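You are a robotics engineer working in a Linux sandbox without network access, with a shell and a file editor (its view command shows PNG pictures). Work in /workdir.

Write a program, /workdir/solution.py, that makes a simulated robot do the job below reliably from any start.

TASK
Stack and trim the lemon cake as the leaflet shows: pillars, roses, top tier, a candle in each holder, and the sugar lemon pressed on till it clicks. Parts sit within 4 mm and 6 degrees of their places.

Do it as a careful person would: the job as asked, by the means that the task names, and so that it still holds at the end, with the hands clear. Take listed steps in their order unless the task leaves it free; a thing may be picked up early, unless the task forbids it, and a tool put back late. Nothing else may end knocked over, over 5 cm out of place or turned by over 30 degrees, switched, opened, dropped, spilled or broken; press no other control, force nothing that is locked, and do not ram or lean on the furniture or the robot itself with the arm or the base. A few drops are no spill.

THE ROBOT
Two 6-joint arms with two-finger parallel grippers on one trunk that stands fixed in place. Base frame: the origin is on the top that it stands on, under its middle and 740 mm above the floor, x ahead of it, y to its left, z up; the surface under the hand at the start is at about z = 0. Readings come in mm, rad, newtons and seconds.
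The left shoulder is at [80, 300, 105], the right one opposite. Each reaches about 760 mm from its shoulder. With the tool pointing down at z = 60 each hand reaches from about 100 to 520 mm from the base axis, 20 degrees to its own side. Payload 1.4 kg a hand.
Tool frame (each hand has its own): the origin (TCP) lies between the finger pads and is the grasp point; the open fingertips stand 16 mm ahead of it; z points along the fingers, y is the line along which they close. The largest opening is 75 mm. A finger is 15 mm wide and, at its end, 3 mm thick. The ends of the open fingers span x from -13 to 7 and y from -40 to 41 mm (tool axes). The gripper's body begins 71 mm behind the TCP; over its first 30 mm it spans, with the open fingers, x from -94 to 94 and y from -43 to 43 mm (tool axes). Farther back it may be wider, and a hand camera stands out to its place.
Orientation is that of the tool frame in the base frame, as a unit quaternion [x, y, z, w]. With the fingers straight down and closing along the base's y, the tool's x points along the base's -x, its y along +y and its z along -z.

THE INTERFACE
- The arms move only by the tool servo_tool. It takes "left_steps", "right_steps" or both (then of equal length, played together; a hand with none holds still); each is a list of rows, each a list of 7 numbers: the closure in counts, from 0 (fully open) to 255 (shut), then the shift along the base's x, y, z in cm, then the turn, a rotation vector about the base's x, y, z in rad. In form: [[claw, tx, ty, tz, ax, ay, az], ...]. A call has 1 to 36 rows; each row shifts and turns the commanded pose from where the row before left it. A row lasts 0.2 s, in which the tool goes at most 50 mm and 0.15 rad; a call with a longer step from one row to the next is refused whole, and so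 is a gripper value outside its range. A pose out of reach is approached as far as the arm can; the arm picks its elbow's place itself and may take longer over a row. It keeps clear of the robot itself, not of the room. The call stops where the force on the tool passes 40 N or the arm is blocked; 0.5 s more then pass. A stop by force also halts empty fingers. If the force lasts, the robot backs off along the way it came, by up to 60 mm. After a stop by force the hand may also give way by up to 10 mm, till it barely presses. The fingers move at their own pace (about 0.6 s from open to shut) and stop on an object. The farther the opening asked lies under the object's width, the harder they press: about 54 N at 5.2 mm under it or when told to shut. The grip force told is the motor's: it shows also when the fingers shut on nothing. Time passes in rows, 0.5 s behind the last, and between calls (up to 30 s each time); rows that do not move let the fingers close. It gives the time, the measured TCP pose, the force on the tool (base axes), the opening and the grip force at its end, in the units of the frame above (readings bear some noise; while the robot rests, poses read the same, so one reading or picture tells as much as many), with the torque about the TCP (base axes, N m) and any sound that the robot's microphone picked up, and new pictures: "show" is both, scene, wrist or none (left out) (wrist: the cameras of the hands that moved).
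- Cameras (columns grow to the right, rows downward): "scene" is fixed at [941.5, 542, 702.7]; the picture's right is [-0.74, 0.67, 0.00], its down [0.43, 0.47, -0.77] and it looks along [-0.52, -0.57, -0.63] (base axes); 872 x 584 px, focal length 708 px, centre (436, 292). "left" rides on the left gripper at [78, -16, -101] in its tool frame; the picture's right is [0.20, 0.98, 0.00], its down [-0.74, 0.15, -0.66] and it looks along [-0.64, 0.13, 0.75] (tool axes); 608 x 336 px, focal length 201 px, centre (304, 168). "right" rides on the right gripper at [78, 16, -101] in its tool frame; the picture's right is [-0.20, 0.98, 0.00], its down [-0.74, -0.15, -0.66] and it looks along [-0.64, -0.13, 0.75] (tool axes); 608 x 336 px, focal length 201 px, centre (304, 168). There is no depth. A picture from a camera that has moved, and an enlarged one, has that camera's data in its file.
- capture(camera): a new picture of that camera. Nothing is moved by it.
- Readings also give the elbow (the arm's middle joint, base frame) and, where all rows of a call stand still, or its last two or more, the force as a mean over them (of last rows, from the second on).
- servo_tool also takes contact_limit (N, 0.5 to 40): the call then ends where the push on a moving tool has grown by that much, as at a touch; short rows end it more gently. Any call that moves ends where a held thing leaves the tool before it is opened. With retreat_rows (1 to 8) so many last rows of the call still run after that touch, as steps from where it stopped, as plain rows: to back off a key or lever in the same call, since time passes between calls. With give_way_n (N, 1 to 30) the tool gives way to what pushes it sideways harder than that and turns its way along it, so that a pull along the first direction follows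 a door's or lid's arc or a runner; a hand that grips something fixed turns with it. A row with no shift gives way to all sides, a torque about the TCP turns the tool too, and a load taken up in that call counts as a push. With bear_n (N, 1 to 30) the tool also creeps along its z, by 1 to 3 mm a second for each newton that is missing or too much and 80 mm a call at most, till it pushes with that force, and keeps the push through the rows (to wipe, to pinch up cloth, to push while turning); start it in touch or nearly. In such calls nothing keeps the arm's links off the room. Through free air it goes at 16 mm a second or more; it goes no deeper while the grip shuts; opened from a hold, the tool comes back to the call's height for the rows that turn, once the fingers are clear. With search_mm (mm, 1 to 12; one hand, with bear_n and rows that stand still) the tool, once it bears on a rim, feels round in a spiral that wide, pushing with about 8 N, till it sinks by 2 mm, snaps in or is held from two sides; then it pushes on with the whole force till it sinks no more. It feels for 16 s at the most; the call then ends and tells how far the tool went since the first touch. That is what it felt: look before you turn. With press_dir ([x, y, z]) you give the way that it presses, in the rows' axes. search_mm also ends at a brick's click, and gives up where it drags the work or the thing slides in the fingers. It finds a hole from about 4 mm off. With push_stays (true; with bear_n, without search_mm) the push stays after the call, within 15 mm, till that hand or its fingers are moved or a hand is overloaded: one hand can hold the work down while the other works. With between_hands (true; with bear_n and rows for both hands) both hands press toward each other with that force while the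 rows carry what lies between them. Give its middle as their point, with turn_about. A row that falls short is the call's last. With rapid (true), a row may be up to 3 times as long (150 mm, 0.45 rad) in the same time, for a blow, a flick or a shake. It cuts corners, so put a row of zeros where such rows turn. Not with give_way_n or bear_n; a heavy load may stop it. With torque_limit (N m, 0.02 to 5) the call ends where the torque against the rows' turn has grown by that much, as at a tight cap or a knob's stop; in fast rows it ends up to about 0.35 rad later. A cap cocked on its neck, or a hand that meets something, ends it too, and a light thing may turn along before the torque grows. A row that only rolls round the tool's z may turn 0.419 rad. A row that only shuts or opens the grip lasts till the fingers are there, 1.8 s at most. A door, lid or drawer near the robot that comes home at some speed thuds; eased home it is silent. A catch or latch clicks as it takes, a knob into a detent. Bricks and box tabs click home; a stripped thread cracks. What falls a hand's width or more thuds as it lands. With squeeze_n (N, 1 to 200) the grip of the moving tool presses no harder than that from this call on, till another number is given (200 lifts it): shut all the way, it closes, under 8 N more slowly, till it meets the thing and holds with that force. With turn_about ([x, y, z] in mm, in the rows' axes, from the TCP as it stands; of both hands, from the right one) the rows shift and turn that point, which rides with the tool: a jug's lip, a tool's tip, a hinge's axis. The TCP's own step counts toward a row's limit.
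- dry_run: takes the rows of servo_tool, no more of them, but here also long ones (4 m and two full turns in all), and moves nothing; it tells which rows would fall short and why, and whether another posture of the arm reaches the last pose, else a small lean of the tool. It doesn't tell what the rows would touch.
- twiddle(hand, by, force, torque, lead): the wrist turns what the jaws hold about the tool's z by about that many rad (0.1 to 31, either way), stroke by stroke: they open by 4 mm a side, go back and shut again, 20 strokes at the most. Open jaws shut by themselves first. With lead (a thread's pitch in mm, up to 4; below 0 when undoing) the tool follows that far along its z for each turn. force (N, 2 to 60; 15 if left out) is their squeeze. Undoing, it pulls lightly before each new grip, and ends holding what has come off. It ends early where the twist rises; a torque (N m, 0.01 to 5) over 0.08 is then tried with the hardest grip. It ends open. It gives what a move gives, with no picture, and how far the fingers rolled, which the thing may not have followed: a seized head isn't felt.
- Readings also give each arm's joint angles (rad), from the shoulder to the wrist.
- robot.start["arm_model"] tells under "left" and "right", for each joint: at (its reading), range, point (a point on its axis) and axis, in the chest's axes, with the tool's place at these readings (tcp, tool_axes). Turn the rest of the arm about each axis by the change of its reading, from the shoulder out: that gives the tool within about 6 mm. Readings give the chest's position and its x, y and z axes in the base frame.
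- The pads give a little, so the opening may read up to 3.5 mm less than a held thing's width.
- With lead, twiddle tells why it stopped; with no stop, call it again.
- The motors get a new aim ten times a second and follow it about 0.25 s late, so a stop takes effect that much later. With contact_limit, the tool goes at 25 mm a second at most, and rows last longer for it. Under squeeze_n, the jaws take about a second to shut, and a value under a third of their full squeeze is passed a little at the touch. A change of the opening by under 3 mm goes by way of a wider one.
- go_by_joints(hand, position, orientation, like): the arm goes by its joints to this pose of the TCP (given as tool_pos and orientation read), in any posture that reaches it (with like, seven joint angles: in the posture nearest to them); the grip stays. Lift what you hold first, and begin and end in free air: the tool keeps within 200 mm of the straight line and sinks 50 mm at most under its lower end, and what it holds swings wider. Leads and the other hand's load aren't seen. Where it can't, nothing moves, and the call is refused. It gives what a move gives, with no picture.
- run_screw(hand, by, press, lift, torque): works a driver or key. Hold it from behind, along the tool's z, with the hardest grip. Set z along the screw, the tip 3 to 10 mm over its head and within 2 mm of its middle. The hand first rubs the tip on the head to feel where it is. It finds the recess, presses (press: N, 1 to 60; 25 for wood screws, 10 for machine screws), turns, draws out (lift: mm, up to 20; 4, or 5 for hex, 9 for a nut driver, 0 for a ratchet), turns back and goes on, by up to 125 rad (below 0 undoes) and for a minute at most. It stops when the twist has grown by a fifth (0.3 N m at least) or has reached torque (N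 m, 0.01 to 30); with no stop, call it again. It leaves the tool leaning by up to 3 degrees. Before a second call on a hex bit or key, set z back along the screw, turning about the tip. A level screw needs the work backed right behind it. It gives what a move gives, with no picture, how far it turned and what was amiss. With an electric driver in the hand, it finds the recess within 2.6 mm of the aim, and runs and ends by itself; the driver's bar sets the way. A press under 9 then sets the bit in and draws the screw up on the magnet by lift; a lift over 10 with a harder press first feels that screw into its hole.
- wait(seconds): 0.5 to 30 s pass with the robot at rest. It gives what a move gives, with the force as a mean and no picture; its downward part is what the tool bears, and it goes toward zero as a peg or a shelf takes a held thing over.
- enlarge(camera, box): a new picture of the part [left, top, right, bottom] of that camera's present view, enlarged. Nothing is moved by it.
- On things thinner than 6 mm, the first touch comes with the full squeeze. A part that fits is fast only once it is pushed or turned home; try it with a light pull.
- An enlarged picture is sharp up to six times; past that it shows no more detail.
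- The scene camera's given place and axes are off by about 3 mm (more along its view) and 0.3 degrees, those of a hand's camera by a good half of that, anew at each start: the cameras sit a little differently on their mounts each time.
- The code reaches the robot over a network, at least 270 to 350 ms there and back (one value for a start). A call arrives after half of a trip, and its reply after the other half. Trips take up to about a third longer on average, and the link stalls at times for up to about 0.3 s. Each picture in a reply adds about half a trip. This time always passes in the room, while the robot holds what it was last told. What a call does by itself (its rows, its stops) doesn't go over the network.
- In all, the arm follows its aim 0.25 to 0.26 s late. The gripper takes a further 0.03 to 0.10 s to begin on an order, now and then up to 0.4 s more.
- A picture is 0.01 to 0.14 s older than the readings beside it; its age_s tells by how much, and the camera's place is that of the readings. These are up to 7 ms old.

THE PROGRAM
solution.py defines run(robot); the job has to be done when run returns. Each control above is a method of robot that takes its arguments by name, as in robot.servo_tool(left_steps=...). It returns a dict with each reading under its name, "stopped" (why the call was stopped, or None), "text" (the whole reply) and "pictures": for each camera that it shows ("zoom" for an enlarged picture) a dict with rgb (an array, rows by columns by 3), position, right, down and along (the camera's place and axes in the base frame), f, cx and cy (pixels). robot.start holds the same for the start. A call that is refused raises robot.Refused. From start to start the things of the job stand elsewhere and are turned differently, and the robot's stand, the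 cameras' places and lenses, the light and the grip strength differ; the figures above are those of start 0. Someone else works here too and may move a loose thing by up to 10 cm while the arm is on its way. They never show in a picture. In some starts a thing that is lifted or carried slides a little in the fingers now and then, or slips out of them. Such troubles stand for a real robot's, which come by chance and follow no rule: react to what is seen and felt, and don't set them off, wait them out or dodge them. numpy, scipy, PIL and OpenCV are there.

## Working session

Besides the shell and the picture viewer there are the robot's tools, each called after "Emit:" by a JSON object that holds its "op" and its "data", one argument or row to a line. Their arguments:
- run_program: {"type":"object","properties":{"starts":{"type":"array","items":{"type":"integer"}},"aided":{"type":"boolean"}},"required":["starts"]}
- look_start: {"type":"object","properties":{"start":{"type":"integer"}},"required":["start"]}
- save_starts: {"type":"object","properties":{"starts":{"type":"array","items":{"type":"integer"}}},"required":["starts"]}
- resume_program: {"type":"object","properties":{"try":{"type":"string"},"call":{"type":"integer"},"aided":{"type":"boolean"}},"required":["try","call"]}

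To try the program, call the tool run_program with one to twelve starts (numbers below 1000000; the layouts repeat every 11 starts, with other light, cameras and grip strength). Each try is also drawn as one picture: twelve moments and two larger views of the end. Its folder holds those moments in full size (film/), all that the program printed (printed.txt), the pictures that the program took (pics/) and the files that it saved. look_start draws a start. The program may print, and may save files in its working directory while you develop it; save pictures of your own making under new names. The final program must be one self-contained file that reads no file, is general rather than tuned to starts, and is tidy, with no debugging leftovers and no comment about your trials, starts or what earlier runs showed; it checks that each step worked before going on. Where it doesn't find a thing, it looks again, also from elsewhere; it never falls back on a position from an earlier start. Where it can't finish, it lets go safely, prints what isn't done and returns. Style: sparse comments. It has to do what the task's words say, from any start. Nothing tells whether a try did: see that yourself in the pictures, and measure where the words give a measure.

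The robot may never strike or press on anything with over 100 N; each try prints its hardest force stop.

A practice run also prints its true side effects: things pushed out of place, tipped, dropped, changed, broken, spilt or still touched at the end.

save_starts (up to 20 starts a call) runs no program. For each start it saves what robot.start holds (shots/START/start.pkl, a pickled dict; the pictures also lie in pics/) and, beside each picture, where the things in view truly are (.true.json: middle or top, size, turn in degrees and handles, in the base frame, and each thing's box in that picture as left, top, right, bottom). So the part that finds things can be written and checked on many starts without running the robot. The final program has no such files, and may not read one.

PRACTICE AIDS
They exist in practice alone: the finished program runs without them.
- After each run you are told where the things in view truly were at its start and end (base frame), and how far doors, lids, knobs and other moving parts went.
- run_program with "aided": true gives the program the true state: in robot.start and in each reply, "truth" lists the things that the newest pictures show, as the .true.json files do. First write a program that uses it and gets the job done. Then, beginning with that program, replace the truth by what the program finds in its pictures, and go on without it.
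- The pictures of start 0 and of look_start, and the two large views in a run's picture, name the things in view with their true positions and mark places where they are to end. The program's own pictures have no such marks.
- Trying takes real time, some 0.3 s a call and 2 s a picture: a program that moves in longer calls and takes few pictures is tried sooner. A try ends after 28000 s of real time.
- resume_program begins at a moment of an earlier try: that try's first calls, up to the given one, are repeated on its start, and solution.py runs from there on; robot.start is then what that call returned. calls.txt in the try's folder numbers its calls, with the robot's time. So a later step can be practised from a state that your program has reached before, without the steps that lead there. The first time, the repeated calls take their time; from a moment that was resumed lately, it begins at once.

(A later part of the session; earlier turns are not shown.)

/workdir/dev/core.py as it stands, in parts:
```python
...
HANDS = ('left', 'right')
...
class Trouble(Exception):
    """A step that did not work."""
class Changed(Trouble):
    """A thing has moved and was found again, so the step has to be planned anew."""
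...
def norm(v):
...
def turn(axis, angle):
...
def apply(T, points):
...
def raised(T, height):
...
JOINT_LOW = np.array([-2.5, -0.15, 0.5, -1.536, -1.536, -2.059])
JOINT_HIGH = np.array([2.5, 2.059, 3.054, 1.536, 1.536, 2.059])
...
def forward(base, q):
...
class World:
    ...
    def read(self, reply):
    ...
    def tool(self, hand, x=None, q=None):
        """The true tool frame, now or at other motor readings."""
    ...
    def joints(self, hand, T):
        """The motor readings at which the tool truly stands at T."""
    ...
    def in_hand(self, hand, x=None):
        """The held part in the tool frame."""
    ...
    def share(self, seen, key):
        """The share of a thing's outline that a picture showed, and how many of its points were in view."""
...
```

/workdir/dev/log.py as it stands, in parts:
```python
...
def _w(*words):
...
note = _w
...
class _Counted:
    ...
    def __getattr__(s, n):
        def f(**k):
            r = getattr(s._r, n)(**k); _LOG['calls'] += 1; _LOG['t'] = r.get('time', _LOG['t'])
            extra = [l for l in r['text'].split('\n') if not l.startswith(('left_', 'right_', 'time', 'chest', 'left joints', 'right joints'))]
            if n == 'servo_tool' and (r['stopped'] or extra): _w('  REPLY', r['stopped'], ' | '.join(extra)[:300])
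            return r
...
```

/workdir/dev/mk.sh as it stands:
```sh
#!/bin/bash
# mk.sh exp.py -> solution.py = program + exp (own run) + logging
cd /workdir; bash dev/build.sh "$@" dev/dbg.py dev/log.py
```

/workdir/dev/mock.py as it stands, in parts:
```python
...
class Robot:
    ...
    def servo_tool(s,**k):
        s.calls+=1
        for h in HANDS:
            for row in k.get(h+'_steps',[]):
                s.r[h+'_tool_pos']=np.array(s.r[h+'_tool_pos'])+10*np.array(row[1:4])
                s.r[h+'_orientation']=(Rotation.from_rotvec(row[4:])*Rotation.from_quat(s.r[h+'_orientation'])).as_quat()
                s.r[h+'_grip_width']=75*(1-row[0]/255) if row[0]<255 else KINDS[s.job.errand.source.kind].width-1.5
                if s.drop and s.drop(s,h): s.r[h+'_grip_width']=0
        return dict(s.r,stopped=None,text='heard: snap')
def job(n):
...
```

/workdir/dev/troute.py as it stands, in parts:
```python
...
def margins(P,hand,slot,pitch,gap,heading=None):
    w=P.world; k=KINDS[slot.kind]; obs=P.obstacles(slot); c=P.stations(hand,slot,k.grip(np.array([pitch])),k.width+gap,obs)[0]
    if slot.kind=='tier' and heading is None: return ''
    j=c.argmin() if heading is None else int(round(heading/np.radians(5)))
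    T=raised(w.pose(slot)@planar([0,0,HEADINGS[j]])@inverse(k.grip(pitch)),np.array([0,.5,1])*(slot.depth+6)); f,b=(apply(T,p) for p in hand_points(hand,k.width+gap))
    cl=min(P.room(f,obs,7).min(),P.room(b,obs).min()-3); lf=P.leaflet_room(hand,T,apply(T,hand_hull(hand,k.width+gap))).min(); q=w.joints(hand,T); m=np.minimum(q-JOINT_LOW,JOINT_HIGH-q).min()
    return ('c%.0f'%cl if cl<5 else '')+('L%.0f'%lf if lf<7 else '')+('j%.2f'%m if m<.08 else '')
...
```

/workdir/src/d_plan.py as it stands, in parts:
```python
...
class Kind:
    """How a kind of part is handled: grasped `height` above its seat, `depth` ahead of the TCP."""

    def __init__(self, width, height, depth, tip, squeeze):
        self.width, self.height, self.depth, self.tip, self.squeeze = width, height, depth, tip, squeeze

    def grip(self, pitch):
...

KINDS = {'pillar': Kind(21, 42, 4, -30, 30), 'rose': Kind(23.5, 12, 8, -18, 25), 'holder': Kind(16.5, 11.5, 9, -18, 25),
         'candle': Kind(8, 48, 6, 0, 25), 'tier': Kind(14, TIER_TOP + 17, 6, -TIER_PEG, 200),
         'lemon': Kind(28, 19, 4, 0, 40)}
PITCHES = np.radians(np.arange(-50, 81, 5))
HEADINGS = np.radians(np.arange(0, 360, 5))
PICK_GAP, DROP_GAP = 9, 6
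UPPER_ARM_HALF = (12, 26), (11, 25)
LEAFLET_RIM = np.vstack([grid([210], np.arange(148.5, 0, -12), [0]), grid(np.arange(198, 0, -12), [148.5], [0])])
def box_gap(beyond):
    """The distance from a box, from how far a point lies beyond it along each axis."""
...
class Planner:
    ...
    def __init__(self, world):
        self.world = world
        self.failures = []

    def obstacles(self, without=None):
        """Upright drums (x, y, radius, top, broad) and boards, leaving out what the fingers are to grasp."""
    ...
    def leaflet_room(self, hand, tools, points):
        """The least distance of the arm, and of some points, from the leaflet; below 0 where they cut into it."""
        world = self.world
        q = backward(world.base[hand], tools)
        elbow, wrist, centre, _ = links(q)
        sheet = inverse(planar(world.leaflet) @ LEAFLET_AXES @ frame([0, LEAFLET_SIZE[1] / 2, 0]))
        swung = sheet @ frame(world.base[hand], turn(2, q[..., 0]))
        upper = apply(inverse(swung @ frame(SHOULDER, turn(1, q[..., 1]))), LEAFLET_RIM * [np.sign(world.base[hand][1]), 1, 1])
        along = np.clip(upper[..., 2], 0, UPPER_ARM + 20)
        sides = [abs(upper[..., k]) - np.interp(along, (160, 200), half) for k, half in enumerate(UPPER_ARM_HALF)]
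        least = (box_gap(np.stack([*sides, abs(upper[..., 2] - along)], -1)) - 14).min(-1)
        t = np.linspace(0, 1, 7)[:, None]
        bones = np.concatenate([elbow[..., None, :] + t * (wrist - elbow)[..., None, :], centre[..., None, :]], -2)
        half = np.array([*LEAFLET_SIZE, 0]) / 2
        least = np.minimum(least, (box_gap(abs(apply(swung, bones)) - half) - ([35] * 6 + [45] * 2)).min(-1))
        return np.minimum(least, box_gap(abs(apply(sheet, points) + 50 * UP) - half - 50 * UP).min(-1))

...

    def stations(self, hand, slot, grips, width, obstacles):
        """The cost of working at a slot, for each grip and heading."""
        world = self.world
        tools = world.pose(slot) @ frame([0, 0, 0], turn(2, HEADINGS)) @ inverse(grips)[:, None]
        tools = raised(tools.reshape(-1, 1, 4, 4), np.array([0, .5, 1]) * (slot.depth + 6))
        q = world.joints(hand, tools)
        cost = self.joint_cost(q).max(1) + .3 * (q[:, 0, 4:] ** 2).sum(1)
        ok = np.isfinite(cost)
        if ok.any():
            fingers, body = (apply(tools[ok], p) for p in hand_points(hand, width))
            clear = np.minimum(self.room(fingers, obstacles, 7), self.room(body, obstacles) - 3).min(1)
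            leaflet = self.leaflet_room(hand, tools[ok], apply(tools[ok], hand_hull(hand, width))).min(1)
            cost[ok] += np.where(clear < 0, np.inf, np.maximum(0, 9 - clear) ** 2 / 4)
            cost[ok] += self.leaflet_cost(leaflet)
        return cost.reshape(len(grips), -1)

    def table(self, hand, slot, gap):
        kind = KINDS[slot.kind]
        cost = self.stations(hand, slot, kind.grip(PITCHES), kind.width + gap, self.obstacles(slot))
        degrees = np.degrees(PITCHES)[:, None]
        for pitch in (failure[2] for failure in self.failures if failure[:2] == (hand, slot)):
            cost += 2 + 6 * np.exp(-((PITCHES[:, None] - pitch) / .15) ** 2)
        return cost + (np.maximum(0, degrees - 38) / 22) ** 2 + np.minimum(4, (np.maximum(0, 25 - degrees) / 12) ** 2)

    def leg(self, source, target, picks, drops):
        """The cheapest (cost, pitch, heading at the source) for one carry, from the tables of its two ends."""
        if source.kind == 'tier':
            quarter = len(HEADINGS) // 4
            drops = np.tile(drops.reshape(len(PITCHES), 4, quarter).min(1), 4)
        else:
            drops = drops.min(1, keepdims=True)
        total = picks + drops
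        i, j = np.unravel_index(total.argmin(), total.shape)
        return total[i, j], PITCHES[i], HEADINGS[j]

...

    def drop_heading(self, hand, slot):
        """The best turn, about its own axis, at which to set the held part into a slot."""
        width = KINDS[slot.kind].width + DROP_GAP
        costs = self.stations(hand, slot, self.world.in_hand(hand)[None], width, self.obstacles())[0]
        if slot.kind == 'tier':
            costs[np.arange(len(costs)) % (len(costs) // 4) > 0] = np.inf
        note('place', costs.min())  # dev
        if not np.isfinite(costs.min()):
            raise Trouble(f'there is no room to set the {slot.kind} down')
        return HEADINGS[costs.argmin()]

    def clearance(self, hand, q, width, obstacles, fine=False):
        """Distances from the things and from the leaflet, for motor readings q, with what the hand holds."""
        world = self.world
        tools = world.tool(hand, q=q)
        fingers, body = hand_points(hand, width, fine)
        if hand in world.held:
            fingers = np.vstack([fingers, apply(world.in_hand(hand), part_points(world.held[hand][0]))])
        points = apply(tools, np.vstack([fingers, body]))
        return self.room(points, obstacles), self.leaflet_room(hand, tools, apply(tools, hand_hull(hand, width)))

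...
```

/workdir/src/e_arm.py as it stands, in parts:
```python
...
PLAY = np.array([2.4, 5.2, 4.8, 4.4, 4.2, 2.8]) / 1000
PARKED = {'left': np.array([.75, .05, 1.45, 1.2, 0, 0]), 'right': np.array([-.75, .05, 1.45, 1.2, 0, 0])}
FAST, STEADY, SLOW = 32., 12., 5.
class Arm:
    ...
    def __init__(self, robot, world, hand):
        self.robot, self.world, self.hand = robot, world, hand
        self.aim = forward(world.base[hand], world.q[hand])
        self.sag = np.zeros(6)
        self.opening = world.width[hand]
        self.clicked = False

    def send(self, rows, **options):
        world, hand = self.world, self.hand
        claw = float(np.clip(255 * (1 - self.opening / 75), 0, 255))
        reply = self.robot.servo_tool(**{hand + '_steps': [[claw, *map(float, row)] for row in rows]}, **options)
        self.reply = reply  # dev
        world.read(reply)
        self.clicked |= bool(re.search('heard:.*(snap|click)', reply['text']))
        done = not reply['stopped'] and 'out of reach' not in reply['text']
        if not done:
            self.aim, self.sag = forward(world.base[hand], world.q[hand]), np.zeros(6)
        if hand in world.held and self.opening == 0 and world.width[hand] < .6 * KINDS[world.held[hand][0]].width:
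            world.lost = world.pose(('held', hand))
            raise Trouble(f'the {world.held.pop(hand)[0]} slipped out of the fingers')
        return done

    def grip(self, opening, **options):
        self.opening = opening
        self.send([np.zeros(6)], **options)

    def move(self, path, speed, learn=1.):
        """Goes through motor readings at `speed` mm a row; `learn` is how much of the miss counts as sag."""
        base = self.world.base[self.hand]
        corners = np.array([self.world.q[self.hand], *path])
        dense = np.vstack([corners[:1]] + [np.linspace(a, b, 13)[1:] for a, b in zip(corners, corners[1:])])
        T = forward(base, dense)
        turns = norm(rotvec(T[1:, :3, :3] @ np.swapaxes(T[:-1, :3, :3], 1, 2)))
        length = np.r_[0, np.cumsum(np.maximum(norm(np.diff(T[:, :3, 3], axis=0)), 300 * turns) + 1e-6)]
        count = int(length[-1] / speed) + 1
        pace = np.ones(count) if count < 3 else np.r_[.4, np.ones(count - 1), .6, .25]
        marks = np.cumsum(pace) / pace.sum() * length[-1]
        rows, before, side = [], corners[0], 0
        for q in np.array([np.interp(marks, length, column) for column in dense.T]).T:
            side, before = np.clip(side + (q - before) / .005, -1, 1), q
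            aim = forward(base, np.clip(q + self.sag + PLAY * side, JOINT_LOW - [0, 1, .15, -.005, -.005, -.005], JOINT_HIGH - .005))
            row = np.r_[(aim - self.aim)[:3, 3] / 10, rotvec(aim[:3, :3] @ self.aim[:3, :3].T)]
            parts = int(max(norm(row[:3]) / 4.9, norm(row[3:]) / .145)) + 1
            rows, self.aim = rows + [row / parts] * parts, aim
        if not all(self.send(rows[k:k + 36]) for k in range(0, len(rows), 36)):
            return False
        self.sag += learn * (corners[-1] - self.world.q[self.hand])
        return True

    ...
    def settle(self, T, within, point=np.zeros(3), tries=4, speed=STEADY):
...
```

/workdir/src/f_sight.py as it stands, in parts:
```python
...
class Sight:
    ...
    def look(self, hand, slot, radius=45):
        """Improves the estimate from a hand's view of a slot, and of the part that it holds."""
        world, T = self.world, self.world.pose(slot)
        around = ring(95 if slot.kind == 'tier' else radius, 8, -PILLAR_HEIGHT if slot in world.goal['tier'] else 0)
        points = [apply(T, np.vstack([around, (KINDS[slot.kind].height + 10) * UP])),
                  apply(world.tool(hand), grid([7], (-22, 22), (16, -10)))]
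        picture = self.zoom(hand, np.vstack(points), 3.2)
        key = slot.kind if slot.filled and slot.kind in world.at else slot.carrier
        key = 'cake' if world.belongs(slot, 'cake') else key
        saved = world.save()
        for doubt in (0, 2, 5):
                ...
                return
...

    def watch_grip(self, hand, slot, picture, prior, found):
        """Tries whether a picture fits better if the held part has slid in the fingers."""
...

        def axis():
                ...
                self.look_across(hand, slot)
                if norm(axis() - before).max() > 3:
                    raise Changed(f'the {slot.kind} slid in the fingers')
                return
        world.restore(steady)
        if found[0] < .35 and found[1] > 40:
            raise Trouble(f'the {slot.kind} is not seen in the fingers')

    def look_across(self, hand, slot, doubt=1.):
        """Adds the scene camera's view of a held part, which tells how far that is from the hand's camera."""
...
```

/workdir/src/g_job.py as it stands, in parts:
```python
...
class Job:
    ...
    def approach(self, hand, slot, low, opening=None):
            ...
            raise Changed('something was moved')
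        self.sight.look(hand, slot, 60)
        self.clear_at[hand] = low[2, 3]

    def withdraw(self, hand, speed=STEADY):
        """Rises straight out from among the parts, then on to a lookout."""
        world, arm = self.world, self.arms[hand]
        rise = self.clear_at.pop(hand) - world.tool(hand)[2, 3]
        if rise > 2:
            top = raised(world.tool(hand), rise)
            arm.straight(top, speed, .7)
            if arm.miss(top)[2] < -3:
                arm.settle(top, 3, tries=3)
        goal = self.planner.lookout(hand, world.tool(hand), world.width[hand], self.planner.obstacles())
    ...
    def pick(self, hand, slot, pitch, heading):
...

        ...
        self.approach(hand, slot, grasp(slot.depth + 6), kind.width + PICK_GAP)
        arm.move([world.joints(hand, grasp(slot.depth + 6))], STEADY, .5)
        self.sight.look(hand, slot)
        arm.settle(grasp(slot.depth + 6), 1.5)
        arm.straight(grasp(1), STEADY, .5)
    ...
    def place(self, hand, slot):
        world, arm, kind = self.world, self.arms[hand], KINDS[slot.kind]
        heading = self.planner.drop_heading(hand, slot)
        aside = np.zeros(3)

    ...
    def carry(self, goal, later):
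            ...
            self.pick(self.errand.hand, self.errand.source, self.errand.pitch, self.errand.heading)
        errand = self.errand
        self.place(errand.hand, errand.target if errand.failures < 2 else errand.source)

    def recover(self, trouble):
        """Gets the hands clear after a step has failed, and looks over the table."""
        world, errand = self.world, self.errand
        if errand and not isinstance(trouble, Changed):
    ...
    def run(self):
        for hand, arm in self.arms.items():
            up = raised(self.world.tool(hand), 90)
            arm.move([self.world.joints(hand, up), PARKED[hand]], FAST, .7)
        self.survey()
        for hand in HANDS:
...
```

```bash
cd /workdir
python - <<'EOF'
def sub(path, old, new):
    s = open(path).read()
    assert s.count(old) == 1, (path, old)
    open(path, 'w').write(s.replace(old, new))

# ---- arm
sub('src/e_arm.py', '''        self.clicked = False

''', '''        self.clicked = self.leaning = self.adrift = False
        self.reply = robot.start

''')
sub('src/e_arm.py', '''        reply = self.robot.servo_tool(**{hand + '_steps': [[claw, *map(float, row)] for row in rows]}, **options)
        self.reply = reply  # dev
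        world.read(reply)
        self.clicked |= bool(re.search('heard:.*(snap|click)', reply['text']))
        done = not reply['stopped'] and 'out of reach' not in reply['text']
        if not done:
            self.aim, self.sag = forward(world.base[hand], world.q[hand]), np.zeros(6)
''', '''        steps = [[claw, *map(float, row)] for row in rows]
        reply = self.reply = self.robot.servo_tool(**{hand + '_steps': steps}, **options)
        world.read(reply)
        self.clicked |= bool(re.search('heard:.*(snap|click)', reply['text']))
        self.leaning = 'leant on' in reply['text']
        done = not reply['stopped'] and 'out of reach' not in reply['text']
        self.adrift |= not done
''')
sub('src/e_arm.py', '''    def grip(self, opening, **options):
''', '''    def command(self, q):
        """The tool frame to ask for so that the motors come to read q."""
        return forward(self.world.base[self.hand], np.clip(q + self.sag, AIM_LOW, AIM_HIGH))

    def anchor(self):
        """Sets the commanded pose to where the arm stands, as a call that was cut short leaves it unknown."""
        self.aim = self.command(self.world.q[self.hand])
        try:
            self.world.read(self.robot.go_by_joints(
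                hand=self.hand, position=self.aim[:3, 3].tolist(), like=list(map(float, self.reply[self.hand + '_joint angles'])),
                orientation=Rotation.from_matrix(self.aim[:3, :3]).as_quat().tolist()))
            self.adrift = False
        except self.robot.Refused:
            note('REPLY anchor refused')  # dev
            self.sag = np.zeros(6)
            self.aim = self.command(self.world.q[self.hand])

    def grip(self, opening, **options):
''')
sub('src/e_arm.py', '''        base = self.world.base[self.hand]
        corners =''', '''        if self.adrift:
            self.anchor()
        corners =''')
sub('src/e_arm.py', "        T = forward(base, dense)\n", "        T = forward(self.world.base[self.hand], dense)\n")
sub('src/e_arm.py', "            aim = forward(base, np.clip(q + self.sag + PLAY * side, JOINT_LOW - [0, 1, .15, -.005, -.005, -.005], JOINT_HIGH - .005))\n",
    "            aim = self.command(q + PLAY * side)\n")
sub('src/e_arm.py', "        self.sag += learn * (corners[-1] - self.world.q[self.hand])\n",
    "        self.sag = np.clip(self.sag + learn * (corners[-1] - self.world.q[self.hand]), -.1, .1)\n")
sub('src/e_arm.py', "PARKED = ", "AIM_LOW, AIM_HIGH = JOINT_LOW - [0, 1, .1, -.012, -.008, -.008], JOINT_HIGH - [0, 0, 0, .012, .008, .008]\nPARKED = ")

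# ---- first move, slides, leaning
sub('src/g_job.py', '''            up = raised(self.world.tool(hand), 90)
            arm.move([self.world.joints(hand, up), PARKED[hand]], FAST, .7)
''', '''            up = np.maximum(self.world.q[hand] - [0, .25, 0, 0, 0, 0], JOINT_LOW + .1)
            arm.move([up, PARKED[hand]], FAST, .7)
''')
sub('src/f_sight.py', '''        """Improves the estimate from a hand's view of a slot, and of the part that it holds."""''',
    '''        """Improves the estimate from a hand's view of a slot; tells whether the part that it holds has slid."""''')
sub('src/f_sight.py', '''                if hand in world.held:
                    self.watch_grip(hand, slot, picture, prior, world.share(seen, ('held', hand)))
                return
''', '''                return hand in world.held and self.slid(hand, slot, picture, prior, world.share(seen, ('held', hand)))
''')
sub('src/f_sight.py', "def watch_grip(", "def slid(")
sub('src/f_sight.py', '''                if norm(axis() - before).max() > 3:
                    raise Changed(f'the {slot.kind} slid in the fingers')
                return
''', '''                return norm(axis() - before).max() > 3
''')
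sub('src/f_sight.py', '''            raise Trouble(f'the {slot.kind} is not seen in the fingers')
''', '''            raise Trouble(f'the {slot.kind} is not seen in the fingers')
        return False
''')
sub('src/g_job.py', '''        self.sight.look(hand, slot, 60)
        self.clear_at[hand] = low[2, 3]
''', '''        self.clear_at[hand] = low[2, 3]
        self.check(hand, slot, 60)

    def check(self, hand, slot, radius=45):
        """Looks at a slot from above it, and ends the step if its plan no longer holds."""
        if self.sight.look(hand, slot, radius):
            raise Changed(f'the {slot.kind} slid in the fingers')
        if self.arms[hand].leaning and self.planner.berth[hand] < 8:
            self.planner.berth[hand] += 4
            raise Trouble(f'the {hand} arm touches the leaflet')
''')
sub('src/g_job.py', '''STEADY, .5)
        self.sight.look(hand, slot)
        arm.settle(grasp''', '''STEADY, .5)
        self.check(hand, slot)
        arm.settle(grasp''')
sub('src/g_job.py', '''STEADY, .5)
        self.sight.look(hand, slot)
        if slot.kind in world.at:''', '''STEADY, .5)
        self.check(hand, slot)
        if slot.kind in world.at:''')
sub('src/g_job.py', '''            self.sight.look(hand, slot)
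            miss = arm''', '''            self.check(hand, slot)
            miss = arm''')
sub('src/d_plan.py', "        self.failures = []\n", "        self.failures = []\n        self.berth = {hand: 0 for hand in HANDS}\n")
sub('src/d_plan.py', "        return np.minimum(least, box_gap(abs(apply(sheet, points)", "        return np.minimum(least - self.berth[hand], box_gap(abs(apply(sheet, points)")

# ---- finer headings for roses, refuge for a part that cannot go to its place
sub('src/d_plan.py', '''    def __init__(self, width, height, depth, tip, squeeze):
        self.width, self.height, self.depth, self.tip, self.squeeze = width, height, depth, tip, squeeze
''', '''    def __init__(self, width, height, depth, tip, squeeze, step=5):
        self.width, self.height, self.depth, self.tip, self.squeeze = width, height, depth, tip, squeeze
        self.headings = np.radians(np.arange(0, 360, step))
''')
sub('src/d_plan.py', "Kind(23.5, 12, 8, -18, 25)", "Kind(23.5, 12, 8, -18, 25, 2)")
sub('src/d_plan.py', "HEADINGS = np.radians(np.arange(0, 360, 5))\n", "")
sub('src/d_plan.py', "turn(2, HEADINGS)", "turn(2, KINDS[slot.kind].headings)")
sub('src/d_plan.py', '''            quarter = len(HEADINGS) // 4
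            drops = np.tile(drops.reshape(len(PITCHES), 4, quarter).min(1), 4)
''', '''            drops = np.tile(drops.reshape(len(PITCHES), 4, -1).min(1), 4)
''')
sub('src/d_plan.py', "PITCHES[i], HEADINGS[j]", "PITCHES[i], KINDS[source.kind].headings[j]")
sub('src/d_plan.py', '''    def drop_heading(self, hand, slot):
        """The best turn, about its own axis, at which to set the held part into a slot."""
        width = KINDS[slot.kind].width + DROP_GAP
        costs = self.stations(hand, slot, self.world.in_hand(hand)[None], width, self.obstacles())[0]
        if slot.kind == 'tier':
            costs[np.arange(len(costs)) % (len(costs) // 4) > 0] = np.inf
        note('place', costs.min())  # dev
        if not np.isfinite(costs.min()):
            raise Trouble(f'there is no room to set the {slot.kind} down')
        return HEADINGS[costs.argmin()]
''', '''    def drop(self, hand, slot):
        """The cost of setting the held part into a slot, and the best turn about its own axis for that."""
        kind = KINDS[slot.kind]
        costs = self.stations(hand, slot, self.world.in_hand(hand)[None], kind.width + DROP_GAP, self.obstacles())[0]
        if slot.kind == 'tier':
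            costs[np.arange(len(costs)) % (len(costs) // 4) > 0] = np.inf
        return costs.min(), kind.headings[costs.argmin()]

    def refuge(self, hand, slots):
        """The slot in which the held part is most easily set down, to be grasped anew."""
        failed = [failure[1] for failure in self.failures if failure[0] == hand]
        return min(slots, key=lambda slot: self.drop(hand, slot)[0] + 15 * failed.count(slot))
''')
sub('src/g_job.py', "        heading = self.planner.drop_heading(hand, slot)\n", '''        cost, heading = self.planner.drop(hand, slot)
        note('place', cost)  # dev
        if not np.isfinite(cost):
            raise Trouble(f'there is no room to set the {slot.kind} down')
''')
sub('src/g_job.py', '''        errand = self.errand
        self.place(errand.hand, errand.target if errand.failures < 2 else errand.source)
''', '''        errand = self.errand
        if errand.failures > 1:
            free = [slot for slot in world.stock[goal.kind] + later + [goal] if not slot.filled]
            errand.target = self.planner.refuge(errand.hand, free)
        self.place(errand.hand, errand.target)
''')
sub('dev/troute.py', "j=c.argmin() if heading is None else int(round(heading/np.radians(5)))", "HEADINGS=k.headings; j=c.argmin() if heading is None else abs(HEADINGS-heading).argmin()")
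sub('dev/log.py', "if n == 'servo_tool' and (r['stopped'] or extra)", "if n == 'go_by_joints': _w('  REPLY anchored')\n            if n == 'servo_tool' and (r['stopped'] or extra)")
EOF
bash dev/mk.sh; cd dev; time (python troute.py rose 33 34 35 36 37 38 > /tmp/r1 &  python troute.py rose 39 40 41 42 43 > /tmp/r2; wait); cat /tmp/r1 /tmp/r2 | sed 's/| pil //; s/| tie.*//'
```

```text
33  | ros r55(19)[L5>c2] l40(14)[>c4L2] l45~ r40 l25 l45 l30 
34  | ros l50(19)[>c2L3] l55(22)~ r65(14)[>c3] l25 l55 l30 l30 
35  | ros l20 l20[>L4] l25 l30 l25[>j0.05] l25 
36  | ros l40[>c4] l50[>c4] l25 r50 l30 l40 
37  | ros r50(14)[>c2] l35(22)~ r70(17)[>c3] r55 l30 l55 l35 
38  | ros r55(15)[>c2] l50(22)~ r70(16)[>c3] l45~ r40 l40 l45~ r40 l45 
39  | ros r45(23)[j0.05>]~ r60(15)[>c2] l55(14)[>c2] l30(12)~ r40[L4>] l30 l-40(16)[>L6j0.02] l25 
40  | ros l45(27)~ r40(21)[>c2L2] l55(19)[>c1L6] l45~ r40 l50 l45~ r40 l45 
41  | ros r50(12)[j0.05>c4L5] l35(20)~ l70(14)[>c3] r45 l35 l40~ r40 l40 
42  | ros l25(19)~ l70(14)[>c3] r55 l55[>c3] l40~ r40 l25 l40 
43  | ros l50[>c4] l20 l40[>c5] l25 l25 l25 
real	7m49.332s
user	13m19.358s
sys	1m50.420s
```

```bash
cd /workdir && python - <<'EOF'
def sub(path, old, new):
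    s = open(path).read()
    assert s.count(old) == 1, (path, old)
    open(path, 'w').write(s.replace(old, new))
sub('src/d_plan.py', '''    def __init__(self, width, height, depth, tip, squeeze, step=5):
        self.width, self.height, self.depth, self.tip, self.squeeze = width, height, depth, tip, squeeze
        self.headings = np.radians(np.arange(0, 360, step))
''', '''    def __init__(self, width, height, depth, tip, squeeze):
        self.width, self.height, self.depth, self.tip, self.squeeze = width, height, depth, tip, squeeze
''')
sub('src/d_plan.py', "Kind(23.5, 12, 8, -18, 25, 2)", "Kind(23.5, 12, 8, -18, 25)")
sub('src/d_plan.py', "PICK_GAP, DROP_GAP = 9, 6\n", "HEADINGS = np.radians(np.arange(0, 360, 5))\nPICK_GAP, DROP_GAP = 9, 6\n")
sub('src/d_plan.py', "turn(2, KINDS[slot.kind].headings)", "turn(2, headings)")
sub('src/d_plan.py', "def stations(self, hand, slot, grips, width, obstacles):", "def stations(self, hand, slot, grips, headings, width, obstacles):")
sub('src/d_plan.py', "kind.grip(PITCHES), kind.width + gap", "kind.grip(PITCHES), HEADINGS, kind.width + gap")
sub('src/d_plan.py', "KINDS[source.kind].headings[j]", "HEADINGS[j]")
sub('src/d_plan.py', '''        kind = KINDS[slot.kind]
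        costs = self.stations(hand, slot, self.world.in_hand(hand)[None], kind.width + DROP_GAP, self.obstacles())[0]
        if slot.kind == 'tier':
            costs[np.arange(len(costs)) % (len(costs) // 4) > 0] = np.inf
        return costs.min(), kind.headings[costs.argmin()]
''', '''        headings = np.radians(np.arange(0, 360, 90 if slot.kind == 'tier' else 1))
        width = KINDS[slot.kind].width + DROP_GAP
        costs = self.stations(hand, slot, self.world.in_hand(hand)[None], headings, width, self.obstacles())[0]
        return costs.min(), headings[costs.argmin()]
''')
sub('dev/troute.py', "HEADINGS=k.headings; ", "")
sub('dev/troute.py', "k.grip(np.array([pitch])),k.width", "k.grip(np.array([pitch])),HEADINGS,k.width")
sub('dev/mock.py', "        return dict(s.r,stopped=None", "        return dict(s.r,stopped=None")
EOF
bash dev/mk.sh; cd dev; time timeout 500 python mock.py 5 | tail -3
```

```text
ROUTE candle left 2.1 55.0 can@tr27,128 can@ti0,34
ROUTE lemon right 3.9 50.0 lem@bl3,-100 lem@ti0,0
345 77.6869215965271 [True, True, True, True, True, True, True, True, True, True, True, True, True, True, True, True, True, True, True, True]
real	1m18.407s
user	1m14.855s
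sys	0m3.634s
```

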